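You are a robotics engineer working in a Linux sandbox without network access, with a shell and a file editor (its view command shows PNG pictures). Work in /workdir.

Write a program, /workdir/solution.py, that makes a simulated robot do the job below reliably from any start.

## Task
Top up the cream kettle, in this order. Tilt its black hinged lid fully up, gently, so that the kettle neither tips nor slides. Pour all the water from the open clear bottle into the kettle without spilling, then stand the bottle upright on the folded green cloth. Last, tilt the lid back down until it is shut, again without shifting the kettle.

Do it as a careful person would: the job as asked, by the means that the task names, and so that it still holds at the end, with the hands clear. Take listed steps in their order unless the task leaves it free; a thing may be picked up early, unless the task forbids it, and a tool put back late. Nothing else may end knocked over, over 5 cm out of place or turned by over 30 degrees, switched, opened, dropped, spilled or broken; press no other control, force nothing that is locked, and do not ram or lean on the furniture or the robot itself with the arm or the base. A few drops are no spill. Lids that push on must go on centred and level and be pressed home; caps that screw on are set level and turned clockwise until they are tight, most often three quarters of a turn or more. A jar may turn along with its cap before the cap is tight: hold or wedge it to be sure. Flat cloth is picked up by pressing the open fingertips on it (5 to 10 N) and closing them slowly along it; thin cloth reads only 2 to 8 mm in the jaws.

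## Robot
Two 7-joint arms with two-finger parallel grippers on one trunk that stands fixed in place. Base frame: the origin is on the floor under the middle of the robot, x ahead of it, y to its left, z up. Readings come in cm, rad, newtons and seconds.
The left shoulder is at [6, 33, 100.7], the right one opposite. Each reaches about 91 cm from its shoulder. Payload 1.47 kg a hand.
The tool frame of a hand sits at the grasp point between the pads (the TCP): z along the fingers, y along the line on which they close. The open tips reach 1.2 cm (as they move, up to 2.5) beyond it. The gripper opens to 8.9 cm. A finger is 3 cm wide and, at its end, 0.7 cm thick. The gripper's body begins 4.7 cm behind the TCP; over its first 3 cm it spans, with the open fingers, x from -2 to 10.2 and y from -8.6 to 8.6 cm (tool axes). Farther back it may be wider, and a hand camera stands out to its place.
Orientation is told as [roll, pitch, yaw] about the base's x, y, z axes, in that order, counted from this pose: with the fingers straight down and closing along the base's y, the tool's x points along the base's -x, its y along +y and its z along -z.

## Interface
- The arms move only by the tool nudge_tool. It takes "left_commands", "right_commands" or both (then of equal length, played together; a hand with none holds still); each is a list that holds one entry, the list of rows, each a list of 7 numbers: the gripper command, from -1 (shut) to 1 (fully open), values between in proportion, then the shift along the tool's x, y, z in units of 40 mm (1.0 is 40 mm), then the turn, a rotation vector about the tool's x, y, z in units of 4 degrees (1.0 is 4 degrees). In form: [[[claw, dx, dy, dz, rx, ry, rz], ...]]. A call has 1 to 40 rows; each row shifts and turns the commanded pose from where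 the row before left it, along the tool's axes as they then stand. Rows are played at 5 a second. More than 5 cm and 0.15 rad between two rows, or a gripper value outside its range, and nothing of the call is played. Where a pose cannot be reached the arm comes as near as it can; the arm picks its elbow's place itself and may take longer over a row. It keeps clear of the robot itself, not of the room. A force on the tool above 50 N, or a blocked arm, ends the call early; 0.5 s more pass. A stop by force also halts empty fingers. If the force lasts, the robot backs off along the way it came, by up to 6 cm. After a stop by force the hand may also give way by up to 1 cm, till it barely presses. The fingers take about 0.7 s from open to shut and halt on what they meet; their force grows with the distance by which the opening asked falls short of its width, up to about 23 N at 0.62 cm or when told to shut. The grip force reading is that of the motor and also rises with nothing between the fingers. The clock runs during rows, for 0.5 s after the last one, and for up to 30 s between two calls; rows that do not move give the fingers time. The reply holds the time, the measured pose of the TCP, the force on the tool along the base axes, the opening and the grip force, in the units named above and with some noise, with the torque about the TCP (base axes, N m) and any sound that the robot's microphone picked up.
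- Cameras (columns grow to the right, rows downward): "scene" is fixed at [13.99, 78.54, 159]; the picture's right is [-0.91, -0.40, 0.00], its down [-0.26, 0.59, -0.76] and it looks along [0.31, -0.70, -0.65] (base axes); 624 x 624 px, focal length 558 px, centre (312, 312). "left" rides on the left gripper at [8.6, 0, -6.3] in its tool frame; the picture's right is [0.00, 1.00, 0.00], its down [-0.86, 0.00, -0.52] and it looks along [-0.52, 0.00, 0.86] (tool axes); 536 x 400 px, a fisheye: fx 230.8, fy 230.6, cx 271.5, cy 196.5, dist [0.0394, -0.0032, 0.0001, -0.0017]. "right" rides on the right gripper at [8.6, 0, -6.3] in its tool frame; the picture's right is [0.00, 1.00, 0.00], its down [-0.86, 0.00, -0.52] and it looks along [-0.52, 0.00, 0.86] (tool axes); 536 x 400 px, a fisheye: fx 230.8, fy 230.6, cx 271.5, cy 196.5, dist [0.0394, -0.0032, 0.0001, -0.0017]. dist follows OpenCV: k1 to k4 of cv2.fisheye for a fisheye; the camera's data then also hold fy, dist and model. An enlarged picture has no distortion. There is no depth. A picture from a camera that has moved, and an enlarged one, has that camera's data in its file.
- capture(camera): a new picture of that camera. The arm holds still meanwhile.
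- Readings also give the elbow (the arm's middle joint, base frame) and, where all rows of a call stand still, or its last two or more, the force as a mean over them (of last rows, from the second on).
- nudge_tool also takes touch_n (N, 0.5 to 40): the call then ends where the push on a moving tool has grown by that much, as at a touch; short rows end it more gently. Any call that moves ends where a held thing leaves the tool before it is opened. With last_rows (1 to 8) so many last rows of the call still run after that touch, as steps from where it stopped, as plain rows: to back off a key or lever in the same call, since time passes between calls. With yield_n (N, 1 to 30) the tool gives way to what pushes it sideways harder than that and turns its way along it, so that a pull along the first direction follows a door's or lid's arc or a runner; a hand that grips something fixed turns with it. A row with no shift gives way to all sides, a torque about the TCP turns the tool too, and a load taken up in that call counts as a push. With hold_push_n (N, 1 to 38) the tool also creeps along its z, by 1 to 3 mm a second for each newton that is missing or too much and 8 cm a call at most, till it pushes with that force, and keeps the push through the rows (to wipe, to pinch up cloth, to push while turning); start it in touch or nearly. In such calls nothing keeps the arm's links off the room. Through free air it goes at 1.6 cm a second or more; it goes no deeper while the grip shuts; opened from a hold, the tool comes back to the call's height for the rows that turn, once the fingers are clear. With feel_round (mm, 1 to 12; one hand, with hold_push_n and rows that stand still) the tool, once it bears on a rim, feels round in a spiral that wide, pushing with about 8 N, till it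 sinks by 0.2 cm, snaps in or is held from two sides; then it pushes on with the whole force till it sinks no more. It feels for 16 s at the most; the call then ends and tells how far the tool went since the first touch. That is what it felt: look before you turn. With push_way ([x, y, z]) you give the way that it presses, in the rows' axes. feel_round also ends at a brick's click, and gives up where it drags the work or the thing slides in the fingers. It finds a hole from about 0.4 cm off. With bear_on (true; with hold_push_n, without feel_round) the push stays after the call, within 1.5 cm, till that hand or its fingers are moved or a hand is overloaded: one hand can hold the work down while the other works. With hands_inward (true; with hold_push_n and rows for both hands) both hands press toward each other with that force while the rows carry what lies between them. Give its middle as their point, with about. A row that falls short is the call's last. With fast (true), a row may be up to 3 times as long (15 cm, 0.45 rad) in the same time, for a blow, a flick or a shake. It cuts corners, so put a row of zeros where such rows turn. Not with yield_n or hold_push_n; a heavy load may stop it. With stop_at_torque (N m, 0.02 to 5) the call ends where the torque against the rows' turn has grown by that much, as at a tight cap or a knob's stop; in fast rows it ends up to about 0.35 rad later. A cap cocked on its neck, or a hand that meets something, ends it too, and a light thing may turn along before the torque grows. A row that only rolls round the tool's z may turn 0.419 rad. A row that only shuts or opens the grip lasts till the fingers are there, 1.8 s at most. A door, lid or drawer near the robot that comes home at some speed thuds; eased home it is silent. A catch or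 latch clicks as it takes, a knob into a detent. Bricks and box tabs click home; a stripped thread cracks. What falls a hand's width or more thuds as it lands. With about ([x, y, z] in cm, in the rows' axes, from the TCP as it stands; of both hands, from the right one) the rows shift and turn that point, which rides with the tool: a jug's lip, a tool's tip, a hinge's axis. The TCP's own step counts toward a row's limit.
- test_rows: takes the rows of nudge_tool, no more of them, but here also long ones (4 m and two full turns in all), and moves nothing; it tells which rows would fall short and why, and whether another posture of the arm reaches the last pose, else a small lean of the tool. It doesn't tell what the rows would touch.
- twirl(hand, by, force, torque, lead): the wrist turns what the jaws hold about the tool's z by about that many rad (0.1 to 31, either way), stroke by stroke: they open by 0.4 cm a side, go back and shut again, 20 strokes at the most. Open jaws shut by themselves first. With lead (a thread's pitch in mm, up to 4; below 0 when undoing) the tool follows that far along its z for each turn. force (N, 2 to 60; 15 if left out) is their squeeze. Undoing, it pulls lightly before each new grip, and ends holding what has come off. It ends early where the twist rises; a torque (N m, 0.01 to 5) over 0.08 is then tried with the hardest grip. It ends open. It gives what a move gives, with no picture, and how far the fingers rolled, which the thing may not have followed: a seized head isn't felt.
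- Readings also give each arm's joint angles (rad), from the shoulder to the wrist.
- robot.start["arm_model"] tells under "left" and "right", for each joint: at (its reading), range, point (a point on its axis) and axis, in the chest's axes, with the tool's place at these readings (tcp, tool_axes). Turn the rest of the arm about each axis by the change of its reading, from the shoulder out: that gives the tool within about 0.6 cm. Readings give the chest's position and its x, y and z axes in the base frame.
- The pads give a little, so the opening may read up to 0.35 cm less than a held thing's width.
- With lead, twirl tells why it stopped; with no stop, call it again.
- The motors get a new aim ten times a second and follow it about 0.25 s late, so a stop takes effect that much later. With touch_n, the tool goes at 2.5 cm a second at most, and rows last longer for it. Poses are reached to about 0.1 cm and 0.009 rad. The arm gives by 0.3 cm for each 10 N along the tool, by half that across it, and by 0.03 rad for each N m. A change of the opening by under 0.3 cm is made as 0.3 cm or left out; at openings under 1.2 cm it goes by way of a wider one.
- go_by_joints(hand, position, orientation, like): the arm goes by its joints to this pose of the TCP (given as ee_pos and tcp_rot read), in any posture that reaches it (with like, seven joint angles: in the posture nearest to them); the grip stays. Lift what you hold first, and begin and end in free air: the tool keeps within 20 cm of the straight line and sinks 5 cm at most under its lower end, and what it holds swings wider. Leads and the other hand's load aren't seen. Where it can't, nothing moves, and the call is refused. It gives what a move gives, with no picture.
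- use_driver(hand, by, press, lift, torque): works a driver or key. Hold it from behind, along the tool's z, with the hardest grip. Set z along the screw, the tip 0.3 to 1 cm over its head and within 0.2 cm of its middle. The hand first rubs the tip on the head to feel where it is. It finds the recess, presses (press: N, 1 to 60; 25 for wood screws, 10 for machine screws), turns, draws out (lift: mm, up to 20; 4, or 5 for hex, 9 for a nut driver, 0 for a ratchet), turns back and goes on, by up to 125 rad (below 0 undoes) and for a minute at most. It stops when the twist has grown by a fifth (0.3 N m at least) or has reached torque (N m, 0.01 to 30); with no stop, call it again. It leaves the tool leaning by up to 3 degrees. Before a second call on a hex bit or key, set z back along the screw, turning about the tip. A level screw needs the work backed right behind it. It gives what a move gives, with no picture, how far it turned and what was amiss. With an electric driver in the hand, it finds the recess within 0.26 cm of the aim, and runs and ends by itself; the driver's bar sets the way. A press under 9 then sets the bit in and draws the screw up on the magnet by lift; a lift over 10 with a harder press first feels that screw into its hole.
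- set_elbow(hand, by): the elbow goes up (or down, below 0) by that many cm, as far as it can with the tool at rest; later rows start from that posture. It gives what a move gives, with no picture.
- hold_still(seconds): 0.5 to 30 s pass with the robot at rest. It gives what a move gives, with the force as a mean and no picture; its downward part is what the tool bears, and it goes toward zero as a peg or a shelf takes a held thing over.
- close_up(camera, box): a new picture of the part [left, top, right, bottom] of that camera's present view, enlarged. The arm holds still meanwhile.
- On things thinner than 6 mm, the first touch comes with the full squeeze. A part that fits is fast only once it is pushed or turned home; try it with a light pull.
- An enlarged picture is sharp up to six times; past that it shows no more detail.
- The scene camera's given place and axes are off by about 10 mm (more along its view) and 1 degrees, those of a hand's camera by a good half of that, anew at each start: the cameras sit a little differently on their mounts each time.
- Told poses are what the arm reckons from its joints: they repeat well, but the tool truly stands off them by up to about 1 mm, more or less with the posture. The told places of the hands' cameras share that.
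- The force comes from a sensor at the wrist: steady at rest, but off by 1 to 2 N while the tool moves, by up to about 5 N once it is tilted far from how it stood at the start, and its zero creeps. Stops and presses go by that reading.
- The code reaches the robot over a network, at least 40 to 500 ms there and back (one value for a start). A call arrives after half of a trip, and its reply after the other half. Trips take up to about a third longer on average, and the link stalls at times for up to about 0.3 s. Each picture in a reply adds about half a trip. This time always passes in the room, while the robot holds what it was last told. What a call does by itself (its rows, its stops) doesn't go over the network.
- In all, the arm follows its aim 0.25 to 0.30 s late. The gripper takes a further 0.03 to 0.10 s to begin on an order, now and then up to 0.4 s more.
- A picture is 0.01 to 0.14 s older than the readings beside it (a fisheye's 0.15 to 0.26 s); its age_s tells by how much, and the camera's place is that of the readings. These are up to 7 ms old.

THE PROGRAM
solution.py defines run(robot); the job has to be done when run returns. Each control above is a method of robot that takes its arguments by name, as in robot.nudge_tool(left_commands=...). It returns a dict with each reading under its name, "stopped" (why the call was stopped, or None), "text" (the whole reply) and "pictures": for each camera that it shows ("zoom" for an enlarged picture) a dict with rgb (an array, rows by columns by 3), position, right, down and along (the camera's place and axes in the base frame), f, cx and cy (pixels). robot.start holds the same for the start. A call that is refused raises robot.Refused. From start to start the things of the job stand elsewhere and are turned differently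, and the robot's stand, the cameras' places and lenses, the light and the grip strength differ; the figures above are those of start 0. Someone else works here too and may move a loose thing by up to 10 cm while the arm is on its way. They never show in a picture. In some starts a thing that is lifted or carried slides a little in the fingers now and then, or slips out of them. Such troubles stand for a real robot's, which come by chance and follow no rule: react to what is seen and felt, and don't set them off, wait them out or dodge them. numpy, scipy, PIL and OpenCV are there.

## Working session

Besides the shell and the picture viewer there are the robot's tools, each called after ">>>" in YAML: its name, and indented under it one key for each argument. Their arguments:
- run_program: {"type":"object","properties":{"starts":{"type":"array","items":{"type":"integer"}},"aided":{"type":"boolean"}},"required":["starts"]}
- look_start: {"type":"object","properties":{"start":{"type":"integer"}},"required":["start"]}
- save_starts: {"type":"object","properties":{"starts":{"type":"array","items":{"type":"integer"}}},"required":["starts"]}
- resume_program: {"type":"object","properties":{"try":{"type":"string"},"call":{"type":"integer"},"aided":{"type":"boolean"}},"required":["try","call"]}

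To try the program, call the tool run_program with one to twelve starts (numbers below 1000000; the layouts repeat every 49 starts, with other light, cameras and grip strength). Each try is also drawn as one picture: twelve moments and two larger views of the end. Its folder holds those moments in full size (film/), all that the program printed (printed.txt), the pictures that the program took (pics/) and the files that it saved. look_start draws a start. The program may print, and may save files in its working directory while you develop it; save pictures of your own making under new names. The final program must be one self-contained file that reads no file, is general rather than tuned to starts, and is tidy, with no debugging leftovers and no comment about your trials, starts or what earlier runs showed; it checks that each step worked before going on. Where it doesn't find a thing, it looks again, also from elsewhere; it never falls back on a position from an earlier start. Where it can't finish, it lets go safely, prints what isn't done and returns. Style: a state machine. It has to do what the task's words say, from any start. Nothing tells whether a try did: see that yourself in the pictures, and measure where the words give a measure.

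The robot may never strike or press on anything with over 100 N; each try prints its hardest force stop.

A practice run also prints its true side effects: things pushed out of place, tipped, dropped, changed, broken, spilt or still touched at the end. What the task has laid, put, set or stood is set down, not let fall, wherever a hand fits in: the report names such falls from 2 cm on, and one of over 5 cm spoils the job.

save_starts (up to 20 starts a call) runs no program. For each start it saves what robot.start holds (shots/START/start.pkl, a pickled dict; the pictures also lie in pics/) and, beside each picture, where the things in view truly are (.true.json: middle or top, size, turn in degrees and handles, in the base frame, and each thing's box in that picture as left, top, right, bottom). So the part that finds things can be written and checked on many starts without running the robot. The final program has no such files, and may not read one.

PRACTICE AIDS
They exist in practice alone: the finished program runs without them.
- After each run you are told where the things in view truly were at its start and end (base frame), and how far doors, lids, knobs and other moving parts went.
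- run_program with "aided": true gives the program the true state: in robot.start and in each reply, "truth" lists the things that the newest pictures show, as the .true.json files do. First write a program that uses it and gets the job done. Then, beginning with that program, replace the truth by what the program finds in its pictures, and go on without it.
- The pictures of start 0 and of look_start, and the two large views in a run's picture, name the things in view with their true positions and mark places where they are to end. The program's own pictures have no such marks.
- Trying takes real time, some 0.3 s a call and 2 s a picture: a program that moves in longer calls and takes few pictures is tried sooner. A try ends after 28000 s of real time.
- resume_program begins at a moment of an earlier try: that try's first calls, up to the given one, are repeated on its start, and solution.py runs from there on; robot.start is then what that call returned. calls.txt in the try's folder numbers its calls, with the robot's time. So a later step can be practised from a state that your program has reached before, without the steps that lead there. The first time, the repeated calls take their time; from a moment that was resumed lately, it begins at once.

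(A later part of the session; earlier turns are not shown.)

```bash
cd /workdir && cat parts/a_geometry.py
```

```text
from collections import Counter
from dataclasses import dataclass, field, replace
from enum import Enum
from functools import cached_property
from itertools import combinations, product

import cv2
import numpy as np
from scipy import ndimage
from scipy.optimize import least_squares
from scipy.spatial.transform import Rotation

# ------------------------------------------------------------------------------------------------
# Sizes (cm, rad, N)
# ------------------------------------------------------------------------------------------------

HANDS = ("left", "right")
BENCH = 76.0
BENCH_FRONT = 37.0
AIRWAY = 108.5
UP = np.array([0.0, 0.0, 1.0])
TOOL_DOWN = np.diag([-1.0, 1.0, -1.0])
JAW_SPAN = 8.9
LEVER = 30.0
ROWS_IN_A_CALL = 25
NATURAL = np.array([0.0, 0.3, 0.0, 1.5, 0.0, 0.8, 0.0])

# The kettle's frame sits on its axis at the height of the hinge; x points to the handle, y along the hinge.
HINGE_HEIGHT = 19.87
HINGE = np.array([6.22, 0.0, 0.0])
KNOB = np.array([-1.22, 0.0, 2.36])
KNOB_RADIUS = 1.25
LID_RADIUS = 6.0
LID_CHORD = -4.25
LID_OPEN = np.radians(82.0)
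LID_IS_UP = np.radians(78.0)
LID_FALLS = np.radians(72.0)
LID_IS_SHUT = np.radians(5.0)

BOTTLE_HEIGHT = 21.3
BOTTLE_RADIUS = 3.2
MOUTH_RADIUS = 1.1
RING_HEIGHT = 19.53
RING_RADIUS = 1.5
BOTTLE_BALLS = np.array([(2.5, 3.7), (6.0, 3.5), (9.5, 3.5), (12.5, 3.3), (15.5, 2.3), (18.2, 1.7), (20.2, 1.7)])
CLOTH_THICKNESS = 2.0
CLOTH_SIDE = 16.4

# Balls round the right arm when it points straight up: link, place from the shoulder, radius.
ARM_BALLS = np.array([
    (0, 0, 0, -14, 6.5), (0, 0, 0, 0, 6), (1, 0, 8, 0, 6), (1, 0, 8, 9, 6), (1, 0, 0, 14, 6), (2, 0, 0, 22, 6),
    (2, 5.3, 0, 29.3, 6), (3, 5.3, -9, 29.3, 5.5), (3, -1, -9, 37, 5.5), (3, -2.5, 0, 39, 5.5), (3, -2.5, 0, 46, 5),
    (4, -2.5, -4, 53, 5), (4, -2.5, -7, 58, 4), (4, -2.5, -6, 63.5, 4.5), (5, -2.5, 2, 63.5, 4.8),
    (5, -10.1, 0, 63.5, 4.8), (5, -10.1, 0, 69, 4.5)])
UPPER_ARM, WRIST = slice(0, 10), slice(12, 17)
FINGER_BALLS = 8


# ------------------------------------------------------------------------------------------------
# Geometry; every function takes stacks of its arguments as well
# ------------------------------------------------------------------------------------------------

def norm(v):
    return np.sqrt(np.sum(np.square(v), axis=-1))


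def unit(v):
    return v / np.maximum(norm(v), 1e-12)[..., None]


def wrap(angle):
    return (angle + np.pi) % (2 * np.pi) - np.pi


def heading(angle):
    return np.stack([np.cos(angle), np.sin(angle), np.zeros_like(angle)], -1)


def bearing(v):
    return np.arctan2(v[..., 1], v[..., 0])


def cross_matrix(v):
    return np.cross(np.eye(3), np.asarray(v, float)[..., None, :])


def turn(axis, angle):
    k, angle = cross_matrix(axis), np.asarray(angle, float)[..., None, None]
    return np.eye(3) + np.sin(angle) * k + (1 - np.cos(angle)) * (k @ k)


def turn_by(vector):
    return turn(unit(vector), norm(vector))


def turn_vector(rot):
    v = np.stack([rot[..., 2, 1] - rot[..., 1, 2], rot[..., 0, 2] - rot[..., 2, 0], rot[..., 1, 0] - rot[..., 0, 1]], -1)
    return unit(v) * np.arctan2(norm(v), np.trace(rot, axis1=-2, axis2=-1) - 1)[..., None]


def pose(rot=np.eye(3), place=(0.0, 0.0, 0.0)):
    place = np.asarray(place, float)
    out = np.zeros(np.broadcast_shapes(rot.shape[:-2], place.shape[:-1]) + (4, 4))
    out[..., :3, :3], out[..., :3, 3], out[..., 3, 3] = rot, place, 1.0
    return out


def rot_of(p):
    return p[..., :3, :3]


def place_of(p):
    return p[..., :3, 3]


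def transposed(rot):
    return np.swapaxes(rot, -1, -2)


def rotated(rot, v):
    return (rot @ np.asarray(v, float)[..., None])[..., 0]


def carried(p, point):
    return rotated(rot_of(p), point) + place_of(p)


def inverse(p):
    back = transposed(rot_of(p))
    return pose(back, -rotated(back, place_of(p)))


def shifted(p, by):
    return pose(rot_of(p), place_of(p) + by)


def distance(a, b):
    """How far apart two poses are, a turn counted by what it moves at 10 cm."""
    return norm(place_of(a) - place_of(b)) + 10 * norm(turn_vector(rot_of(inverse(a) @ b)))


def blend(a, b, share):
    swing = turn_vector(rot_of(b) @ transposed(rot_of(a)))
    return pose(turn_by(swing * share) @ rot_of(a), place_of(a) + (place_of(b) - place_of(a)) * share)


def between(a, b, steps):
    """The poses that lead straight from a to b in so many steps, b included."""
    return [blend(a, b, share) for share in np.arange(1, steps + 1) / steps]


def hand_balls(opening):
    """Balls round the gripper in the tool frame; the first FINGER_BALLS of them are the fingers."""
    half = opening / 2
    tip = np.interp(opening, [2.4, 6.4, 8.9], [2.45, 1.95, 1.2])
    knee, back = np.interp(opening, [2.4, 8.9], [5.1, 7.4]), np.interp(opening, [2.4, 8.9], [-4.9, -7.2])
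    pairs = [(0.7, half + 0.5, tip - 0.8, 1.05), (-0.7, half + 0.5, tip - 0.8, 1.05), (0, half + 0.6, tip - 2.8, 1.6),
             (0, half + 1.0, tip - 5.0, 1.6), (0, knee, back, 1.6), (0, 2.6, -7.6, 3.1), (0, 1.2, -12, 4.0)]
    single = [(0, 0, -16, 4.4), (-4.3, 0, -11, 2.6), (6, 0, -11, 1.4), (9.5, 0, -8.5, 2.0)]
    return np.array([(x, side * y, z, r) for x, y, z, r in pairs for side in (1, -1)] + single)


class Arm:
    """Kinematics of one arm, from the robot's own description of it."""

    def __init__(self, hand, start):
        model, chest = start["arm_model"][hand], np.array(start["chest position"])
        self.hand = hand
        self.side = 1.0 if hand == "left" else -1.0
        self.at = np.array(model["at"])
        self.low, self.high = np.array(model["range"]).T
        self.points = np.array(model["point"]) + chest
        self.axes = unit(np.array(model["axis"]))
        self.tool = pose(Rotation.from_matrix(np.array(model["tool_axes"]).T).as_matrix(), model["tcp"] + chest)
        self.shoulder = self.points[0]
        k = cross_matrix(self.axes)
        self.sines = pose(k, -rotated(k, self.points)) - pose(np.zeros((3, 3)))
        self.cosines = self.sines @ self.sines
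        self.ball_links = ARM_BALLS[:, 0].astype(int)
        upright = self.links(np.zeros(7))[self.ball_links]
        self.ball_places = carried(inverse(upright), self.shoulder + ARM_BALLS[:, 1:4] * [1, -self.side, 1])

    def links(self, q):
        angle = (q - self.at)[..., None, None]
        out = np.eye(4) + np.sin(angle) * self.sines + (1 - np.cos(angle)) * self.cosines
        for i in range(1, 7):
            out[..., i, :, :] = out[..., i - 1, :, :] @ out[..., i, :, :]
        return out

    def tool_pose(self, q):
        return self.links(q)[..., 6, :, :] @ self.tool

    def rates(self, links):
        """How each joint shifts the tool, in units of LEVER, and how it turns it."""
        axes, tcp = rotated(rot_of(links), self.axes), place_of(links[..., 6:, :, :] @ self.tool)
        return np.concatenate([np.cross(axes, tcp - carried(links, self.points)) / LEVER, axes], -1)

    def agility(self, q):
        """How readily the tool goes in its hardest direction; 0 in a singular posture."""
        rates = self.rates(self.links(q))
        return np.sqrt(np.abs(np.linalg.eigvalsh(transposed(rates) @ rates)[..., 0]))

    def solve(self, q, goal, rounds):
        """Least joint motion from q toward the goal, as the robot does it; gives the joints and the miss in cm."""
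        for left in range(rounds, -1, -1):
            links = self.links(q)
            tool = links[..., 6, :, :] @ self.tool
            error = np.concatenate([(place_of(goal) - place_of(tool)) / LEVER,
                                    turn_vector(rot_of(goal) @ transposed(rot_of(tool)))], -1)
            miss = norm(error)
            if left == 0 or np.all(miss < 2e-4):
                return q, miss * LEVER
            rates = self.rates(links)
            error *= np.minimum(1, 0.6 / np.maximum(miss, 1e-9))[..., None]
            damping = (2e-4 + 0.03 * np.minimum(miss, 0.6) ** 2)[..., None, None] * np.eye(6)
            step = (rates @ np.linalg.solve(transposed(rates) @ rates + damping, error[..., None]))[..., 0]
            q = np.clip(q + step, self.low, self.high)

    def seeds(self, count, rng):
        """Varied postures, elbow up and facing the bench, from which to solve for poses."""
        q = rng.normal(NATURAL, [0.4, 0.3, 0.7, 0.3, 1.2, 0.8, 1.5], (count, 7))
        return np.clip(q, self.low + 0.2, self.high - 0.2)

    def balls(self, q, opening):
        """Middles and radii of the balls round the arm and round the hand, and the tool's pose."""
        links, hand = self.links(q), hand_balls(opening)
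        tool = links[..., 6, :, :] @ self.tool
        return ((carried(links[..., self.ball_links, :, :], self.ball_places), ARM_BALLS[:, 4]),
                (carried(tool[..., None, :, :], hand[:, :3]), hand[:, 3]), tool)


def lid_swing(angle):
    """The lid's pose in the kettle's frame."""
    rot = turn([0.0, 1.0, 0.0], angle)
    return pose(rot, HINGE - rotated(rot, HINGE))


def outside(*overhangs):
    """Distance from a block, given how far the point is beyond each pair of its faces."""
    over = np.stack(overhangs, -1)
    return norm(np.maximum(over, 0)) + np.minimum(over.max(-1), 0)


def ball_gap(a, b):
    return (norm(a[0][..., :, None, :] - b[0][..., None, :, :]) - a[1][:, None] - b[1]).min((-1, -2))


def lowest(balls):
    """The height of the lowest ball among those that reach out over the bench."""
    points, radii = balls
    return (points[..., 2] - radii + 3.0 * np.maximum(BENCH_FRONT - points[..., 0] - radii, 0)).min(-1)


@dataclass
class Scene:
    """What is known of the bench: the kettle's pose, the lid's angle, the bottle's foot, the cloth's top.

    For planning it also holds the balls round the idle arm, the postures that the robot would not take
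    and the share of the margins that may be given up."""
    kettle: np.ndarray = None
    lid: float = 0.0
    bottle: np.ndarray = None
    cloth: np.ndarray = None
    idle_arm: tuple = None
    shunned: tuple = ()
    leeway: float = 0.0

    def body_gap(self, points):
        p = carried(inverse(self.kettle), points)
        x, y, z = p[..., 0], p[..., 1], p[..., 2]
        body = outside(np.hypot(x, y) - np.clip(6.1 - 0.095 * z, 6.1, 7.8), z + 0.25)
        spout = outside(np.hypot(x + 6.0, y) - 1.9, np.abs(z + 1.6) - 1.4)
        handle = outside(np.abs(x - 10.0) - 4.2, np.abs(y) - 1.3, z + 0.4)
        switch = norm(p - [5.5, -9.5, -17.5]) - 3.0
        return np.minimum.reduce([body, spout, handle, switch])

    def lid_gap(self, points, angle):
        p = carried(inverse(self.kettle @ lid_swing(angle)), points)
        plate = outside(np.maximum(np.hypot(p[..., 0], p[..., 1]) - LID_RADIUS, LID_CHORD - p[..., 0]),
                        np.abs(p[..., 2] - 0.35) - 0.65)
        return np.minimum(plate, norm(p - KNOB) - 1.5)

    def bottle_gap(self, points):
        p = points - self.bottle
        radius = np.interp(p[..., 2], [12.8, 17.0], [BOTTLE_RADIUS, 1.6])
        return outside(norm(p[..., :2]) - radius, p[..., 2] - BOTTLE_HEIGHT)

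    def gap(self, balls, lid=None):
        """Each ball's distance from the kettle, its lid and the standing bottle."""
        points, radii = balls
        gaps = [np.full(points.shape[:-1], 99.0)]
        if self.kettle is not None:
            gaps += [self.body_gap(points), self.lid_gap(points, self.lid if lid is None else lid)]
        if self.bottle is not None:
            gaps.append(self.bottle_gap(points))
        return np.minimum.reduce(gaps) - radii


def slack(arm, q, scene, opening, lid=None, held=None, at_knob=False, floor=BENCH + 2.5):
    """How comfortable postures are: below 0 they may not be used, 1 is all that can be wished for.

    held is the bottle's pose in the tool frame; floor is the height that hand and forearm keep above."""
    limb, hand, tool = arm.balls(q, opening)
    hand_gap = scene.gap(hand, lid)
    if at_knob:
        hand_gap = hand_gap[..., FINGER_BALLS:]
    upper, wrist = [(limb[0][..., part, :], limb[1][part]) for part in (UPPER_ARM, WRIST)]
    mast = (np.array([(0.0, 0.0, z) for z in range(80, 170, 10)]), np.full(9, 7.0))
    outer = (np.concatenate([limb[0][..., 6:, :], hand[0][..., 8:, :]], -2), np.concatenate([limb[1][6:], hand[1][8:]]))
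    elbow_flung_out = np.minimum(q[..., 1] - 0.7, -1.0 - q[..., 0])
    slacks = [
        np.maximum(1.0 - 2.0 * elbow_flung_out, 0.3),
        (np.minimum(q - arm.low, arm.high - q).min(-1) - 0.08) / 0.3,
        (q[..., 1] + 1.0) / 0.3, (q[..., 3] - 0.6) / 0.35, (2.85 - q[..., 3]) / 0.3, (2.65 - q[..., 5]) / 0.3,
        (hand_gap.min(-1) - 0.8) / 2.0,
        (scene.gap(limb, lid).min(-1) - 2.0) / 4.0,
        (lowest(hand) - floor) / 2.0, (lowest(limb) - floor) / 3.0,
        (ball_gap(hand, upper) - 4.0) / 5.0, (ball_gap(wrist, upper) - 1.0) / 3.0, (ball_gap(outer, mast) - 3.0) / 5.0]
    slacks += [(norm(q - posture) - 0.6) / 0.5 for posture in scene.shunned]
    if scene.idle_arm is not None:
        slacks.append((ball_gap(outer, scene.idle_arm) - 5.0) / 6.0)
    if held is not None:
        axis = np.outer(BOTTLE_BALLS[:, 0], UP)
        bottle = (carried((tool @ held)[..., None, :, :], axis), BOTTLE_BALLS[:, 1])
        slacks += [(scene.gap(bottle, lid).min(-1) - 0.8) / 1.5, (ball_gap(bottle, limb) - 2.0) / 4.0]
    return np.minimum(np.minimum.reduce(slacks) + scene.leeway, 1.0)
```

```bash
cd /workdir && cat parts/b_plans.py parts/c_body.py
```

```text
# ------------------------------------------------------------------------------------------------
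# Planning: a way is a dict of the free choices in a move, with the postures that belong to them
# ------------------------------------------------------------------------------------------------

class Ways:
    """Many ways to do one thing, rehearsed side by side; each is scored by its tightest moment."""

    def __init__(self, arm, values):
        self.arm, self.values = arm, values

    def __getitem__(self, name):
        return self.values[name]

    def __setitem__(self, name, value):
        self.values[name] = value

    def keep(self, which):
        self.values = {name: value[which] for name, value in self.values.items()}

    def begin(self, goals):
        self["q"], miss = self.arm.solve(self["first"], goals, 14)
        self["first"], self["score"] = self["q"], np.ones(len(miss))
        self.keep(miss < 0.1)

    def follow(self, goals, scene, opening, **situation):
        """Goes through the goals, each a stack with one pose for each way, and drops the hopeless ways."""
        for goal in goals if len(self["q"]) else []:
            before = self.arm.tool_pose(self["q"])
            stride = norm(place_of(goal) - place_of(before)) / 25 + norm(turn_vector(rot_of(inverse(before) @ goal)))
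            q, miss = self.arm.solve(self["q"], goal, 4)
            haste = np.abs(q - self["q"]).max(-1) / (stride + 0.03)
            self["q"] = q
            self["score"] = np.minimum.reduce([self["score"], 1.2 - 10 * miss, (5.0 - haste) / 2.5,
                                               0.3 + 3.5 * self.arm.agility(q),
                                               slack(self.arm, q, scene, opening, **situation)])
        self.keep(self["score"] > -1.5)


def search(arm, spans, rehearse, rng, count, rounds, near=None):
    """Breeds ways whose values lie within spans and gives the best, or None.

    rehearse(ways) begins and follows them and gives the liking for each; near is a posture to stay close to."""
    ways = Ways(arm, {name: rng.uniform(*span, count) for name, span in spans.items()})
    ways["first"] = arm.seeds(count, rng)
    if near is not None:
        ways["first"][::2] = near + rng.normal(0, 0.3, ways["first"][::2].shape)
    for age in range(rounds):
        if age:
            ways.keep(np.repeat(np.arange(len(ways["q"])), 8))
            change = 0.1 * 0.75 ** age * (np.arange(len(ways["q"])) % 8 > 0)
            for name, (low, high) in spans.items():
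                ways[name] = np.clip(ways[name] + rng.normal(0, change * min(high - low, 2.5)), low, high)
            ways["first"] = ways["first"] + rng.normal(0, 2.5, ways["first"].shape) * change[:, None]
        liking = rehearse(ways)
        strain = norm(ways["first"][:, 2:] - NATURAL[2:]) if near is None else 2 * norm(ways["first"] - near)
        ways["merit"] = ways["score"] + liking - 0.05 * strain
        ways.keep(np.argsort(-ways["merit"] - 10 * (ways["score"] >= 0))[:30])
        if not len(ways["q"]):
            return None
    return dict({name: value[0] for name, value in ways.values.items()}, hand=arm.hand) if ways["score"][0] >= 0 else None


def best_of(ways, enough=0.75):
    """The first way that is comfortable enough, else the best of them all, else None."""
    best = None
    for way in filter(None, ways):
        if way["score"] >= enough and (best is None or way["merit"] > best["merit"]):
            return way
        best = max(way, best or way, key=lambda w: w["merit"])
    return best


def hovering(arm, tool):
    """The pose above this one, a little nearer to the shoulder, at which the hand is up in the airway."""
    balls = hand_balls(JAW_SPAN)
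    low = (carried(tool[..., None, :, :], balls[:, :3])[..., 2] - balls[:, 3]).min(-1)
    rise = np.maximum(AIRWAY + 2.5 - low, 1.0)
    return shifted(tool, rise[..., None] * (UP - 0.15 * heading(bearing(place_of(tool) - arm.shoulder))))


def plan_posture(arm, goal, scene, rng, near=None):
    """A way whose first posture has the empty hand at goal, up in the airway."""
    def rehearse(ways):
        ways.begin(goal)
        ways.follow([goal], scene, JAW_SPAN, floor=AIRWAY)
        return 0.0

    return search(arm, {}, rehearse, rng, 150, 2, near)


def righted(tool, held):
    """The tool's nearest pose at which the held bottle is upright."""
    axis = (tool @ held)[..., :3, 2]
    return pose(turn(unit(np.cross(axis, UP)), np.arccos(np.clip(axis[..., 2], -1, 1))) @ rot_of(tool), place_of(tool))


def plan_route(arm, start, goal, scene, rng, held=None):
    """Postures that lead through the airway from start to goal, with a held bottle kept upright; or None."""
    def ease_of(q):
        return slack(arm, q, scene, JAW_SPAN, held=held, floor=AIRWAY if held is None else AIRWAY - 6.0)

    ends = [min(0.0, ease_of(q)) - 0.1 for q in (start, goal)]
    allowed = np.interp(np.arange(1, 25), [0, 5, 19, 24], [ends[0], 0.0, 0.0, ends[1]])[:, None]
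    farthest = max(60.0, *(place_of(arm.tool_pose(q))[0] + 3.0 for q in (start, goal)))
    steps = np.linspace(0, 1, 9)[1:, None, None]
    for count, spread in ((1, 0.0), (60, 0.15), (150, 0.3), (300, 0.6), (400, 1.0)):
        stray = (rng.normal([0, -0.6, 0, 0, 0, 0, 0], 1, (count, 7)) + rng.normal(0, 0.5, (2, count, 7))) * spread
        vias = np.clip(start + (goal - start) * np.array([1 / 3, 2 / 3])[:, None, None] + stray, arm.low, arm.high)
        stops = [np.tile(start, (count, 1)), *vias, np.tile(goal, (count, 1))]
        path = np.concatenate([a + (b - a) * steps for a, b in zip(stops, stops[1:])])
        miss = np.zeros(path.shape[:2])
        if held is not None:
            path[:-1], miss[:-1] = arm.solve(path[:-1], righted(arm.tool_pose(path[:-1]), held), 6)
        hops = norm(np.diff(path, axis=0, prepend=stops[0][None]))
        ease = (ease_of(path) - allowed).min(0)
        usable = (ease >= 0) & (miss.max(0) < 1) & (hops.max(0) < 0.5)
        usable &= place_of(arm.tool_pose(path))[..., 0].max(0) <= farthest
        if usable.any():
            return path[:, np.argmax(np.where(usable, np.minimum(ease, 0.5) - 0.2 * hops.sum(0), -np.inf))]
    return None


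# ------------------------------------------------------------------------------------------------
# Planning the lid's swing
# ------------------------------------------------------------------------------------------------

KNOB_JAWS = 5.0
KNOB_APPROACH = 6.0


def knob_pose(kettle, angle, way, back=0.0):
    """The tool's pose when the pads pinch the knob with their corners, which keeps them clear of the lid.

    The way's spin turns the line of the pads away from the hinge's direction and its lean tilts the fingers
    about that line. Its slip is how far the knob turns between the pads while the lid swings."""
    lean = way["lean"] + way["slip"] * angle / LID_OPEN
    rot = turn(UP, way["spin"]) @ TOOL_DOWN @ turn([0.0, 1.0, 0.0], lean)
    corner = np.clip(2 * way["lean"] + way["slip"], -0.6, 0.6)
    knob_in_tool = np.multiply.outer(corner, [-1.0, 0.0, 0.0]) + [0.0, 0.0, 1.65 + back]
    return kettle @ lid_swing(angle) @ pose(rot, KNOB - rotated(rot, knob_in_tool))


def plan_lid(arm, scene, rng, slip):
    """A way to carry the knob between the shut and the open lid, with so much slip at the most."""
    def rehearse(ways):
        def at(angle, back=0.0):
            return knob_pose(scene.kettle, angle, ways, back)

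        def leave(angle, name):
            ways["on knob"] = ways["q"]
            ways.follow([at(angle, KNOB_APPROACH / 2)], scene, KNOB_JAWS, lid=angle, at_knob=True)
            off = at(angle, KNOB_APPROACH)
            ways.follow([off] + between(off, hovering(arm, off), 2), scene, KNOB_JAWS, lid=angle)
            ways[name], ways["q"] = ways["q"], ways["on knob"]

        ways.begin(at(LID_OPEN))
        ways.keep((ways["lean"] > -1.2) & (ways["lean"] + ways["slip"] > -1.2) & (ways["lean"] + ways["slip"] < 1.66))
        ways.follow([at(LID_OPEN)], scene, KNOB_JAWS, lid=LID_OPEN, at_knob=True)
        leave(LID_OPEN, "open")
        for angle in np.linspace(LID_OPEN, 0, 8)[1:]:
            ways.follow([at(angle)], scene, 2 * KNOB_RADIUS, lid=angle, at_knob=True)
        leave(0.0, "shut")
        return -0.3 * np.abs(ways["slip"]) - 0.15 * np.abs(ways["lean"] - 0.4) - 0.05 * np.abs(np.sin(ways["spin"]))

    return search(arm, {"spin": (-3.5, 3.5), "lean": (-1.2, 1.45), "slip": (-slip, slip)}, rehearse, rng, 2000, 4)


# ------------------------------------------------------------------------------------------------
# Planning with the bottle
# ------------------------------------------------------------------------------------------------

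GRIP_JAWS = 6.4
BOTTLE_APPROACH = 9.0
CARRYING_HEIGHT = BENCH + 28.0
# How far the fingers point down (degrees) and how high up they take the bottle, the most liked first.
GRIPS = ((15.0, 9.3), (20.0, 7.5), (5.0, 8.5), (3.0, 7.3), (10.0, 6.5), (25.0, 6.0))
FULL_TILT = np.radians(120.0)
# Tilt in degrees; how far the lip stands short of the kettle's axis; how high it stands over the hinge.
POUR_CURVE = np.array([(0, 11.0, 29.5), (20, 6.5, 22.0), (35, 4.0, 17.0), (45, 3.0, 13.5), (60, 2.5, 9.0), (75, 2.2, 6.0),
                       (90, 1.8, 4.2), (110, 1.2, 3.6), (130, 0.6, 3.6)])


def bottle_grip(pitch, height):
    """The tool's pose in the bottle's frame: fingers along x and pitched down, the camera on top."""
    level = np.array([[0.0, 0.0, 1.0], [0.0, -1.0, 0.0], [1.0, 0.0, 0.0]])
    return pose(turn([0.0, 1.0, 0.0], np.radians(pitch)) @ level, [-0.6, 0.0, height])


def upright(foot, way, back=0.0):
    """The frame of a bottle that stands at foot, or so far back from it toward the hand."""
    return pose(turn(UP, way["facing"]), foot - back * heading(way["facing"]))


def aloft(foot, way):
    return upright(np.append(foot[:2], CARRYING_HEIGHT), way)


def pouring(kettle, way, tilt):
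    """The bottle's frame at this tilt, with its lip on the curve that leads over the kettle's opening.

    The way's veer is the angle between the fingers and the tilt; a wary way keeps the lip farther from the lid."""
    short, high = (np.interp(np.degrees(tilt), POUR_CURVE[:, 0], POUR_CURVE[:, i]) for i in (1, 2))
    toward, wary = heading(way["facing"] + way["veer"]), np.asarray(way["wary"])[..., None]
    tip = turn(np.cross(UP, toward), tilt)
    lip = place_of(kettle) - (short + wary) * toward + (high + 3.0 * wary) * UP - (0.5 + wary) * kettle[:3, 0]
    return pose(tip @ turn(UP, way["facing"]), lip - rotated(tip, BOTTLE_HEIGHT * UP + MOUTH_RADIUS * toward))


def facings(arm, place, spread):
    middle = bearing(place - arm.shoulder)
    return middle - spread, middle + spread


def plan_stand(arm, foot, grip, scene, rng, near=None):
    """A way to stand the held bottle on foot and leave it there; backward, it is a way to take it."""
    def rehearse(ways):
        ways.begin(aloft(foot, ways) @ grip)
        frames = [aloft(foot, ways)] + between(aloft(foot, ways), upright(foot, ways), 4)
        ways.follow([frame @ grip for frame in frames], replace(scene, bottle=None), GRIP_JAWS, held=inverse(grip))
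        ways.follow([upright(foot, ways, back) @ grip for back in (0.0, 4.5)], replace(scene, bottle=None), JAW_SPAN)
        off = upright(foot, ways, BOTTLE_APPROACH) @ grip
        ways.follow([off] + between(off, hovering(arm, off), 4), replace(scene, bottle=foot), JAW_SPAN)
        ways["hover"] = ways["q"]
        return -0.15 * ways["facing"] ** 2

    return search(arm, {"facing": facings(arm, foot, 1.5)}, rehearse, rng, 400, 3, near)


def plan_pour(arm, grip, scene, rng, veers=(-2.0, 2.0), near=None):
    """A way to empty the held bottle into the open kettle."""
    scene = replace(scene, bottle=None)

    def rehearse(ways):
        ways.begin(pouring(scene.kettle, ways, FULL_TILT) @ grip)
        for tilt in np.linspace(FULL_TILT, 0, 11):
            ways.follow([pouring(scene.kettle, ways, tilt) @ grip], scene, GRIP_JAWS, held=inverse(grip))
        ways["ready"] = ways["q"]
        return -0.15 * np.abs(np.abs(ways["veer"]) - np.pi / 2) - 0.15 * ways["wary"]

    spans = {"facing": facings(arm, place_of(scene.kettle), 2.0), "veer": veers, "wary": (0.0, 1.0)}
    way = search(arm, spans, rehearse, rng, 1200, 5, near)
    return way and dict(way, kettle=scene.kettle, grip=grip)


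def plan_take_and_pour(arm, grip, veers, scene, rng):
    """A way to take the bottle that leads on to a way to pour; its "pour" is that one."""
    pour = plan_pour(arm, grip, scene, rng, veers)
    take = pour and plan_stand(arm, scene.bottle, grip, scene, rng, near=pour["ready"])
    if not take or plan_route(arm, take["first"], pour["ready"], replace(scene, bottle=None), rng, inverse(grip)) is None:
        return None
    score = min(take["score"], pour["score"])
    return dict(take, grip=grip, pour=pour, score=score, merit=pour["merit"] - pour["score"] + score)


def plan_shift(arm, grip, scene, rng):
    """A way to take the bottle that leads on to standing it on the cloth."""
    stand = plan_stand(arm, scene.cloth, grip, scene, rng)
    take = stand and plan_stand(arm, scene.bottle, grip, scene, rng, near=stand["first"])
    if not take or plan_route(arm, take["first"], stand["first"], replace(scene, bottle=None), rng, inverse(grip)) is None:
        return None
    return dict(take, grip=grip, score=min(take["score"], stand["score"]), merit=min(take["merit"], stand["merit"]))


# ------------------------------------------------------------------------------------------------
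# Moving and feeling
# ------------------------------------------------------------------------------------------------

class Trouble(Exception):
    """A step has not gone as it should."""


def other(hand):
    return HANDS[1 - HANDS.index(hand)]


def paced(start, goals, stride, swing):
    """Evenly timed poses from start through the goals, with a soft start and a soft end."""
    corners = [start, *goals]
    efforts = [max(norm(place_of(b) - place_of(a)) / stride, norm(turn_vector(rot_of(inverse(a) @ b))) / swing, 1e-6)
               for a, b in zip(corners, corners[1:])]
    marks = np.concatenate([[0.0], np.cumsum(efforts)])
    count = int(np.ceil(marks[-1])) + (3 if marks[-1] > 1 else 0)
    speeds = np.minimum(np.minimum(np.arange(1, count + 1), np.arange(count, 0, -1)), 4.0)
    out = []
    for at in np.interp(np.cumsum(speeds) / speeds.sum() * marks[-1], marks, np.arange(len(marks))):
        leg = min(int(at), len(goals) - 1)
        out.append(blend(corners[leg], corners[leg + 1], at - leg))
    return out


class Body:
    """The two arms, moved by poses instead of rows."""

    def __init__(self, robot):
        self.robot = robot
        self.readings = dict(robot.start)
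        self.arms = {hand: Arm(hand, robot.start) for hand in HANDS}
        self.claws = dict.fromkeys(HANDS, 1.0)
        self.shunned = dict.fromkeys(HANDS, ())

    def read(self, hand, name):
        return np.array(self.readings[f"{hand}_{name}"], float)

    def joints(self, hand):
        return self.read(hand, "joint angles")

    def opening(self, hand):
        return float(self.read(hand, "opening"))

    def tool(self, hand):
        return pose(Rotation.from_euler("xyz", self.read(hand, "tcp_rot")).as_matrix() @ TOOL_DOWN,
                    self.read(hand, "ee_pos"))

    def balls(self, hand):
        limb, palm, _ = self.arms[hand].balls(self.joints(hand), self.opening(hand))
        return np.concatenate([limb[0], palm[0]]), np.concatenate([limb[1], palm[1]])

    def note(self, reply):
        """Keeps the reply's readings; tells whether the call ran to its end."""
        self.readings.update(reply)
        return not reply["stopped"]

    def rest(self, seconds):
        self.note(self.robot.hold_still(seconds=seconds))

    def force(self, hand, seconds=1.5):
        """The mean force on the resting tool."""
        self.rest(seconds)
        return self.read(hand, "mean force")

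    def play(self, hand, start, poses, **options):
        """Plays one row for each pose; tells whether nothing stopped them. A call that breaks off is taken up again."""
        breaks = 0
        while poses:
            steps = [inverse(a) @ b for a, b in zip([start, *poses], poses[:ROWS_IN_A_CALL])]
            rows = [[self.claws[hand], *(place_of(step) / 4.0).tolist(), *(np.degrees(turn_vector(rot_of(step))) / 4.0).tolist()]
                    for step in steps]
            try:
                if not self.note(self.robot.nudge_tool(**{f"{hand}_commands": [rows]}, **options)):
                    return False
                start, poses = poses[len(rows) - 1], poses[len(rows):]
            except self.robot.Refused as refusal:
                breaks += 1
                self.rest(1.0)
                if breaks > 2:
                    raise Trouble(f"the {hand} hand's move was refused: {refusal}") from refusal
                start = self.tool(hand)
                poses = poses[int(np.argmin([distance(start, p) for p in poses[:len(rows)]])):]
        return True

    def glide(self, hand, goals, stride=2.5, swing=0.09, **options):
        """Goes through the goals on straight lines, so many cm and rad in a row."""
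        start = self.tool(hand)
        if not self.play(hand, start, paced(start, goals, stride, swing), **options):
            raise Trouble(f"the {hand} hand was stopped: {self.readings['stopped']}")
        if distance(self.tool(hand), goals[-1]) > 1.0:
            raise Trouble(f"the {hand} hand fell short of its aim")

    def jaws(self, hand, opening, rows=1):
        """Sets the jaws, in so many rows; gives the opening they come to."""
        claws = np.linspace(self.claws[hand], 2 * opening / JAW_SPAN - 1, rows + 1)[1:].tolist()
        self.claws[hand] = claws[-1]
        self.note(self.robot.nudge_tool(**{f"{hand}_commands": [[[claw] + [0.0] * 6 for claw in claws + claws[-1:]]]}))
        return self.opening(hand)

    def hop(self, hand, q):
        """Goes by the joints to a posture; tells whether the robot took the order."""
        tool = self.arms[hand].tool_pose(q)
        angles = Rotation.from_matrix(rot_of(tool) @ TOOL_DOWN).as_euler("xyz")
        try:
            reply = self.robot.go_by_joints(hand=hand, position=place_of(tool).tolist(), orientation=angles.tolist(),
                                            like=q.tolist())
        except self.robot.Refused:
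            self.rest(0.5)
            return False
        if not self.note(reply):
            raise Trouble(f"the {hand} arm was stopped: {reply['stopped']}")
        if np.abs(self.joints(hand) - q).max() > 0.9:
            self.shunned[hand] += (q,)
            raise Trouble(f"the {hand} arm has taken another posture than it was to")
        return True

    def follow_route(self, hand, route):
        """Goes along the postures in hops so short that the robot has no other way to choose."""
        at, stride = -1, 0.45
        while at < len(route) - 1:
            ahead = at + 1
            while ahead + 1 < len(route) and np.abs(route[ahead + 1] - self.joints(hand)).max() < stride:
                ahead += 1
            if self.hop(hand, route[ahead]):
                at = ahead
            elif ahead > at + 1:
                stride /= 2
            else:
                self.glide(hand, [self.arms[hand].tool_pose(route[ahead])])
                at = ahead


GIVE = 0.014


class ForceZero:
    """The force sensor's zero, which shifts as the tool tilts: a weight that isn't there, and an offset in the tool."""

    def __init__(self, body, hand):
        self.body, self.hand, self.samples = body, hand, []

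    def terms(self):
        return np.hstack([np.eye(3), rot_of(self.body.tool(self.hand))])

    def sample(self):
        """Notes the force on the free tool."""
        self.samples.append((self.body.force(self.hand), self.terms()))

    def push(self):
        """The force that something put on the tool at the end of the last call."""
        forces, terms = (np.concatenate(part) for part in zip(*self.samples))
        zero = np.linalg.solve(terms.T @ terms + np.diag([0.3, 0.3, 0.003, 0.01, 0.01, 0.003]), terms.T @ forces)
        return self.body.read(self.hand, "contact_force") - self.terms() @ zero
```

```bash
cd /workdir && cat parts/d_views.py parts/e_mounts.py parts/f_kettle.py
```

```text
# ------------------------------------------------------------------------------------------------
# Pictures
# ------------------------------------------------------------------------------------------------

CAMERAS = ("left", "right", "scene")
FISHEYE_REACH = 1.1


def level_grid(near, far, step, height):
    """Points at one height over the whole width of the bench."""
    return np.stack(np.broadcast_arrays(np.arange(near, far, step)[:, None], np.arange(-70.0, 70.0, step), height), -1)


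def best_places(scores, grid, count, apart):
    """The grid's points with the highest scores, no two of them near each other."""
    places, scores = [], scores.copy()
    for _ in range(count):
        places.append(grid[np.unravel_index(scores.argmax(), scores.shape)])
        scores[norm(grid - places[-1]) < apart] = -np.inf
    return places


def camera_pose(picture):
    axes = np.column_stack([picture["right"], picture["down"], picture["along"]])
    return pose(Rotation.from_matrix(axes).as_matrix(), picture["position"])


@dataclass
class View:
    """One picture with its camera. The camera sits on a carrier; its mount's error is a pose in the carrier's frame."""
    camera: str
    picture: dict
    carrier: np.ndarray
    arms: tuple
    error: np.ndarray = field(default_factory=pose)

    @property
    def pose(self):
        return self.carrier @ self.error @ inverse(self.carrier) @ camera_pose(self.picture)

    @property
    def eye(self):
        return place_of(self.pose)

    @cached_property
    def smooth(self):
        return cv2.GaussianBlur(self.picture["rgb"].astype(np.float32), (0, 0), 0.8)

    def project(self, points):
        p, lens = carried(inverse(self.pose), points), self.picture
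        radius = np.maximum(norm(p[..., :2]), 1e-9)
        angle = np.arctan2(radius, p[..., 2])
        if "dist" in lens:
            bent = np.minimum(angle, 1.5) * np.polyval([*lens["dist"][::-1], 1.0], np.minimum(angle, 1.5) ** 2)
        else:
            bent = np.tan(np.minimum(angle, 1.5))
        return p[..., :2] * (bent / radius)[..., None] * [lens["f"], lens.get("fy", lens["f"])] + [lens["cx"], lens["cy"]]

    def sample(self, image, points):
        """The values of an image of this view at the points, and which of the points it covers."""
        spots, (height, width) = self.project(points), image.shape[:2]
        covered = np.all((spots > 1) & (spots < [width - 2, height - 2]), -1)
        if "dist" in self.picture:
            covered &= norm(spots - [self.picture["cx"], self.picture["cy"]]) < FISHEYE_REACH * self.picture["f"]
        grid = np.clip(spots, -9, 2000).astype(np.float32).reshape(-1, spots.shape[-2], 2)
        values = cv2.remap(image, grid, None, cv2.INTER_LINEAR, borderMode=cv2.BORDER_REPLICATE)
        return values.reshape(covered.shape + image.shape[2:]), covered

    def hidden(self, points):
        """Which of the points lie behind the robot's arms."""
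        middles, sights = self.arms[0] - self.eye, points - self.eye
        along = unit(sights) @ middles.T
        near = (along > 2.0) & (along < norm(sights)[..., None])
        return (near & (np.sum(middles ** 2, -1) - along ** 2 < self.arms[1] ** 2)).any(-1)


class Cameras:
    """Takes pictures and knows how each camera truly sits on its mount."""

    def __init__(self, body):
        self.body = body
        self.lenses = body.robot.start["pictures"]
        self.errors = dict.fromkeys(CAMERAS, pose())
        self.mounts = {camera: inverse(self.carrier(camera)) @ camera_pose(self.lenses[camera]) for camera in CAMERAS}

    def carrier(self, camera):
        return self.body.tool(camera) if camera in HANDS else camera_pose(self.lenses[camera])

    def view(self, camera, picture):
        arms = tuple(np.concatenate(part) for part in zip(*(self.body.balls(hand) for hand in HANDS)))
        return View(camera, picture, self.carrier(camera), arms, self.errors[camera])

    def wide(self, camera):
        return self.view(camera, self.body.robot.capture(camera=camera)["pictures"][camera])

    def close(self, camera, middle, radius):
        """A picture that a ball of this radius fills, or None where the camera doesn't face it."""
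        placed, lens = self.carrier(camera) @ self.mounts[camera], self.lenses[camera]
        now = dict(lens, position=place_of(placed), right=placed[:3, 0], down=placed[:3, 1], along=placed[:3, 2])
        spot, size = self.view(camera, now).project(middle), np.array(lens["rgb"].shape[1::-1])
        if np.any(spot < 0) or np.any(spot > size):
            return None
        half = max(lens["f"] * np.arctan2(radius, norm(middle - place_of(placed))), size[0] / 12)
        if half > 150:
            return self.wide(camera)
        spot = np.clip(spot, half, size - half)
        box = [int(edge) for edge in (*(spot - half), *(spot + half))]
        return self.view(camera, self.body.robot.close_up(camera=camera, box=box)["pictures"]["zoom"])

    def all_close(self, middle, radius):
        return [view for view in (self.close(camera, middle, radius) for camera in CAMERAS) if view]

    def aimed(self, hand, eye, target, roll=0.0):
        """The tool's pose at which its camera looks from eye at target."""
        along = unit(target - eye)
        right = unit(np.cross(along, UP + [0.3, 0.0, 0.0]))
        return pose(np.column_stack([right, np.cross(along, right), along]) @ turn(UP, roll), eye) @ inverse(self.mounts[hand])


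# ------------------------------------------------------------------------------------------------
# How the cameras sit on their mounts: the stains on the bench must lie alike in all pictures
# ------------------------------------------------------------------------------------------------

MAP_STEP = 0.25
BENCH_MAP = level_grid(42.0, 112.0, MAP_STEP, BENCH)
PATCH = 36
# The usual error of a mount: its shift in cm, then its turn in rad.
MOUNT_DOUBT = np.repeat([[0.45, 0.008], [0.45, 0.008], [1.0, 0.015]], 3, axis=1)


def bench_grain(view):
    """The bench's grain as seen from straight above; not a number off the picture and on white things lying there."""
    colours, covered = view.sample(view.picture["rgb"].astype(np.float32), BENCH_MAP)
    light = np.log(colours.mean(-1) + 10)
    fine, coarse = (cv2.GaussianBlur(light, (0, 0), width) for width in (1.0, 5.0))
    green = cv2.GaussianBlur(np.log((colours[..., 1] + 5) / (colours[..., 0] + 5)), (0, 0), 5.0)
    if covered.any():
        covered &= (coarse < np.median(coarse[covered]) + 0.33) | (green > np.median(green[covered]) - 0.02)
    return np.where(covered, np.tanh((fine - coarse) / 0.08), np.nan).astype(np.float32)


def peak(values):
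    """Where between its neighbours the middle one of three values peaks."""
    return 0.5 * (values[0] - values[2]) / min(values[0] - 2 * values[1] + values[2], -1e-9)


def matches(grain_a, grain_b, reach):
    """Places on the bench as the first picture has them, and as the second has them."""
    found = []
    for i, j in product(*(range(reach, size - PATCH - reach, 24) for size in grain_a.shape)):
        patch = grain_a[i:i + PATCH, j:j + PATCH]
        window = grain_b[i - reach:i + PATCH + reach, j - reach:j + PATCH + reach]
        if np.isnan(patch.sum() + window.sum()):
            continue
        likeness = cv2.matchTemplate(window, patch, cv2.TM_CCOEFF_NORMED)
        a, b = np.unravel_index(likeness.argmax(), likeness.shape)
        if likeness[a, b] > 0.6 and 0 < min(a, b) and max(a, b) < 2 * reach:
            shift = [a - reach + peak(likeness[a - 1:a + 2, b]), b - reach + peak(likeness[a, b - 1:b + 2]), 0.0]
            place = BENCH_MAP[i + PATCH // 2, j + PATCH // 2]
            found.append((place, place + MAP_STEP * np.array(shift)))
    return np.reshape(found, (-1, 2, 3))


def mount_errors(views):
    """The error of each camera's mount, and how many places on the bench then agree in its pictures."""
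    def errors_of(x):
        parts = x.reshape(3, 6) * MOUNT_DOUBT
        return {camera: pose(turn_by(part[3:]), part[:3]) for camera, part in zip(CAMERAS, parts)}

    def placed(x):
        errors = errors_of(x)
        return [replace(view, error=errors[view.camera]) for view in views]

    def misfits(x):
        poses = np.array([view.pose for view in placed(x)])[pairs]
        sights = rotated(rot_of(poses), rays)
        ranges = (BENCH - poses[..., 2, 3]) / sights[..., 2]
        places = place_of(poses) + ranges[..., None] * sights
        return (places[:, 0] - places[:, 1])[:, :2] / (0.0008 * norm(ranges / sights[..., 2]))[:, None]

    x = np.zeros(18)
    for reach, scales in ((18, (8.0, 3.0, 1.5)), (6, (1.5, 1.0)), (3, (1.0,))):
        now = placed(x)
        grains, poses = [bench_grain(view) for view in now], np.array([view.pose for view in now])
        found = {pair: matches(grains[pair[0]], grains[pair[1]], reach) for pair in combinations(range(len(views)), 2)}
        pairs = np.repeat(list(found), [len(places) for places in found.values()], axis=0)
        rays = unit(carried(inverse(poses[pairs]), np.concatenate(list(found.values()))))
        for scale in scales:
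            x = least_squares(lambda x: np.append(misfits(x), x), x, loss="cauchy", f_scale=scale, max_nfev=12).x
    agreeing = Counter(views[i].camera for i in pairs[norm(misfits(x)) < 2.0].ravel())
    return errors_of(x), agreeing


# ------------------------------------------------------------------------------------------------
# Finding the kettle: first by its light body and dark top, then by fitting its outline to the edges
# ------------------------------------------------------------------------------------------------

# In the kettle's frame. The body: height and radius. The lid: height, radius and chord. The handle's middle line: x and z.
BODY_SHAPE = np.array([(-18.32, 7.85), (-17.0, 7.83), (-15.0, 7.64), (-12.0, 7.31), (-8.0, 6.86), (-4.0, 6.38), (-0.6, 5.95)])
LID_SHAPE = np.array([(-0.72, 5.3, -3.75), (-0.06, 5.92, -4.15), (0.08, 5.92, -4.15), (0.37, 5.3, -3.9), (0.73, 3.0, -3.0),
                      (0.86, 0.5, -0.5)])
HANDLE_LINE = np.array([(7.3, -2.1), (8.6, -2.0), (9.96, -2.0), (11.17, -2.58), (12.02, -3.68), (12.24, -5.2), (12.39, -8.0),
                        (12.55, -11.0), (12.61, -13.4), (12.03, -14.6), (10.96, -15.43), (9.76, -15.8), (8.7, -16.1)])
HANDLE_RADIUS = 1.11
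BODY, BAND, HANDLE, LID = range(4)
CIRCLE = heading(np.linspace(0, 2 * np.pi, 72, endpoint=False))


def threaded(line, step):
    """Evenly spaced points along a line, and the line's direction at them."""
    marks = np.append(0.0, np.cumsum(norm(np.diff(line, axis=0))))
    at = np.arange(step / 2, marks[-1], step)
    before, points, after = (np.column_stack([np.interp(at + by, marks, axis) for axis in line.T]) for by in (-0.2, 0, 0.2))
    return points, unit(after - before)


def rim_of(corners, eye):
    """Points round a convex solid as the eye sees it, and their outward directions."""
    ahead = unit(corners.mean(0) - eye)
    across = unit(np.cross(ahead, [0.3, 0.5, 0.8]))
    flat = (corners - eye) @ np.column_stack([across, np.cross(ahead, across)]) / ((corners - eye) @ ahead)[:, None]
    hull = cv2.convexHull((1000 * flat).astype(np.float32), returnPoints=False).ravel()
    points, along = threaded(corners[np.append(hull, hull[0])], 0.45)
    return points, unit(np.cross(along, points - eye))


def kettle_outline(eye, lid):
    """The edges that an eye sees, in the kettle's frame: their points, outward directions and parts."""
    wall, wall_out = rim_of((CIRCLE[:, None] * BODY_SHAPE[:, 1:] + BODY_SHAPE[:, :1] * UP).reshape(-1, 3), eye)
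    plain = (wall[:, 2] > -17.0) & (wall[:, 2] < np.where(wall[:, 0] < -3.0, -5.0, -1.2))
    band = CIRCLE * BODY_SHAPE[0, 1] + BODY_SHAPE[0, 0] * UP
    band_out = unit(np.cross(np.cross(UP, CIRCLE), eye - band))
    facing = np.sum(CIRCLE * unit(eye - band), -1) > 0.3
    line = np.insert(HANDLE_LINE, 1, 0.0, axis=1)
    core, along = threaded(line, 0.5)
    side = unit(np.cross(along, core - eye))
    plate = CIRCLE[:, None] * LID_SHAPE[:, 1:2] + LID_SHAPE[:, :1] * UP
    plate[..., 0] = np.maximum(plate[..., 0], LID_SHAPE[:, 2])
    pieces = [(BODY, wall[plain], wall_out[plain]), (BAND, band[facing], band_out[facing]),
              (HANDLE, core + HANDLE_RADIUS * side, side), (HANDLE, core - HANDLE_RADIUS * side, -side),
              (LID, *rim_of(carried(lid_swing(lid), plate.reshape(-1, 3)), eye))]
    parts = np.concatenate([np.full(len(points), part) for part, points, _ in pieces])
    points, outward = (np.concatenate([piece[i] for piece in pieces]) for i in (1, 2))

    sights = unit(eye - points)
    path = points[:, None] + sights[:, None] * np.arange(0.8, 22.0, 0.8)[:, None]
    in_body = norm(path[..., :2]) < np.interp(path[..., 2], *BODY_SHAPE.T, right=0.0) - 0.15
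    at_lid = carried(inverse(lid_swing(lid)), path)
    in_lid = (norm(at_lid[..., :2]) < LID_RADIUS + 0.3) & (np.abs(at_lid[..., 2]) < 0.8) & (parts != LID)[:, None]
    in_handle = (norm(path[:, ::2, None] - core[::2]) < HANDLE_RADIUS + np.where(parts == HANDLE, -0.2, 0.5)[:, None, None]).any(-1)
    over_mouth = norm((points - sights * (points[:, 2:] + 0.4) / sights[:, 2:])[:, :2]) < 5.8
    seen = ~(in_body.any(-1) | in_lid.any(-1) | in_handle.any(-1) | over_mouth & (parts == LID))
    return points[seen], outward[seen], parts[seen]


class Edges:
    """The edges that a picture shows near the kettle's outline: across each point of it, their offsets and strengths."""

    def __init__(self, view, kettle, lid, reach):
        eye = carried(inverse(kettle), view.eye)
        points, outward, parts = kettle_outline(eye, lid)
        step = 0.03
        blur = int(np.ceil(max(0.08, 1.5 * norm(eye) / view.picture["f"]) / step))
        count = int(reach / step)
        across = np.arange(-count - blur, count + blur + 1) * step
        along = unit(np.cross(outward, points - eye)) * np.array([-0.15, 0.0, 0.15])[:, None, None]
        probes = (points + along)[:, :, None] + outward[:, None] * across[:, None]
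        colours, covered = view.sample(view.smooth, carried(kettle, probes))
        seen = covered.all((0, 2)) & ~view.hidden(carried(kettle, points))
        colours = colours.mean(0)
        inner, outer = colours[:, :-2 * blur], colours[:, 2 * blur:]
        rise = (outer - inner).mean(-1)
        change = np.select([(parts == BODY)[:, None], (parts == BAND)[:, None]], [norm(outer - inner) / 1.7, -rise], rise)
        contrast = np.maximum(change, 0) / ((outer + inner).mean(-1) + 30.0)
        peaks = change == ndimage.maximum_filter1d(change, 2 * blur + 1, axis=1)
        self.offsets = across[blur:-blur]
        self.strengths = (peaks * np.tanh(contrast / 0.09) ** 2)[seen]
        self.points, self.outward, self.parts = points[seen], outward[seen], parts[seen]
        self.doubt = 0.08 + 0.001 * norm(eye)
        hinged = np.cross(self.points - HINGE, self.outward)[:, 1] * (self.parts == LID)
        self.levers = np.column_stack([self.outward, np.cross(self.points, self.outward), hinged])


def fit_kettle(views, kettle, lid, reach, shut=False):
    """Moves the kettle and its lid until the outline lies on edges; also gives the share of each part that does.

    Each view may see all of it shifted a little, as far as its camera's place is in doubt."""
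    count, drifts = len(views), np.zeros(3 * len(views))
    for widths in (np.geomspace(reach / 2, 0.25, 8), np.geomspace(0.3, 0.12, 6), np.geomspace(0.12, 0.08, 5)):
        edges = [Edges(view, kettle, lid, 2.5 * widths[0] + 0.4) for view in views]
        strengths, parts = (np.concatenate([getattr(e, name) for e in edges]) for name in ("strengths", "parts"))
        levers = np.vstack([np.hstack([e.levers, np.kron(np.eye(count)[i], e.outward)]) for i, e in enumerate(edges)])
        # The kettle stands about level, on the bench or with its edge on something thin.
        foot = BENCH + 6.0 * norm(kettle[2, :2]) - carried(kettle, -HINGE_HEIGHT * UP)[2]
        wished = np.concatenate([[0, 0, foot, -kettle[2, 1], kettle[2, 0], 0, 0], np.zeros(3 * count)])
        doubts = np.concatenate([[2, 2, 0.08, 0.007, 0.007, 0.2, 1e-4 if shut else 0.2], np.repeat([e.doubt for e in edges], 3)])
        offsets, change = edges[0].offsets, np.append(np.zeros(7), drifts)
        for width in widths:
            shares = strengths * np.exp(-0.5 * ((offsets - (levers @ change)[:, None]) / width) ** 2)
            found = shares.sum(1)
            weights, aims = found / (found + 0.2) / (0.1 + 2 * width) ** 2, shares @ offsets / (found + 1e-9)
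            change = np.linalg.solve(levers.T * weights @ levers + np.diag(doubts ** -2.0),
                                     levers.T @ (weights * aims) + wished / doubts ** 2)
        kettle, lid, drifts = kettle @ pose(turn_by(change[3:6]), change[:3]), lid + change[6], change[7:]
    agreement = [np.sum(found[parts == part] > 0.2) / max(np.sum(parts == part), 15) for part in (BODY, BAND, HANDLE, LID)]
    return kettle, lid, np.array(agreement)


def kettle_places(views):
    """The places at which the views most agree on an even, light body between a dark top and a dark foot."""
    grid = level_grid(BENCH_FRONT, 96.0, 1.0, BENCH + HINGE_HEIGHT)
    places, front, scores = grid.reshape(-1, 3), np.linspace(-1.1, 1.1, 7), 0.0
    for view in views:
        light, toward = np.log(view.smooth + 10), bearing(view.eye - places)

        def shades(angles, shape):
            around = heading(toward[:, None] + angles)[:, :, None] * shape[:, 1:] + shape[:, :1] * UP
            return view.sample(light, places[:, None] + around.reshape(len(places), -1, 3))

        wall, covered = shades(front, BODY_SHAPE[2:6])
        top, _ = shades(np.arange(8) * np.pi / 4, np.array([(0.0, 2.0), (0.0, 4.5)]))
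        foot, _ = shades(front, BODY_SHAPE[:1] - [0.8, 0.0])
        beside, _ = shades([-np.pi / 2, np.pi / 2], BODY_SHAPE[2:6] + [0.0, 1.3])
        cream, black = (np.median(part, 1)[:, None] for part in (wall, top))
        signs = [np.tanh((wall - black)[..., 0] / 0.4), np.tanh((cream - top)[..., 0] / 0.4), np.tanh((cream - foot)[..., 0] / 0.3),
                 np.exp(-(norm(wall - cream) / 0.3) ** 2), np.tanh(norm(beside - cream) / 0.25)]
        scores += np.prod([np.maximum(sign.mean(1), 0) for sign in signs], 0) * covered.all(1) * ~view.hidden(places - 5 * UP)
    return best_places(scores.reshape(grid.shape[:2]), grid, 3, 6.0)


def darkness(views, kettle, lid, part):
    """How well a dark part stands out where this pose puts its outline."""
    total = 0.0
    for view in views:
        points, outward, parts = kettle_outline(carried(inverse(kettle), view.eye), lid)
        if np.any(parts == part):
            probes = (points + outward * np.array([-0.8, -0.4, 0.7])[:, None, None])[:, parts == part]
            colours, covered = view.sample(view.smooth, carried(kettle, probes))
            light, seen = np.log(colours.mean(-1) + 10), covered.all(0) & ~view.hidden(carried(kettle, probes[1]))
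            total += np.sum(seen * (np.tanh((light[2] - light[:2].max(0)) / 0.3) - 0.3))
    return total


def search_kettle(views, place):
    """The kettle's pose, its lid's angle and their agreement with the views, from a rough place."""
    place = place_of(fit_kettle(views, pose(place=place), 0.0, 2.5, shut=True)[0])
    turned = [pose(turn(UP, yaw), place) for yaw in np.radians(np.arange(0, 360, 6))]
    scores = np.array([[darkness(views, kettle, 0.0, HANDLE), darkness(views, kettle, LID_OPEN, LID)] for kettle in turned])
    fits = []
    for kettle in (turned[i] for i in {scores[:, 0].argmax(), scores.sum(1).argmax()}):
        darkest = max(np.linspace(0, LID_OPEN, 9), key=lambda angle: darkness(views, kettle, angle, LID))
        fits += [fit_kettle(views, *fit_kettle(views, kettle, lid, 1.5)[:2], 0.8) for lid in {0.0, darkest, LID_OPEN}]
    return max(fits, key=lambda fit: fit[2].sum())
```

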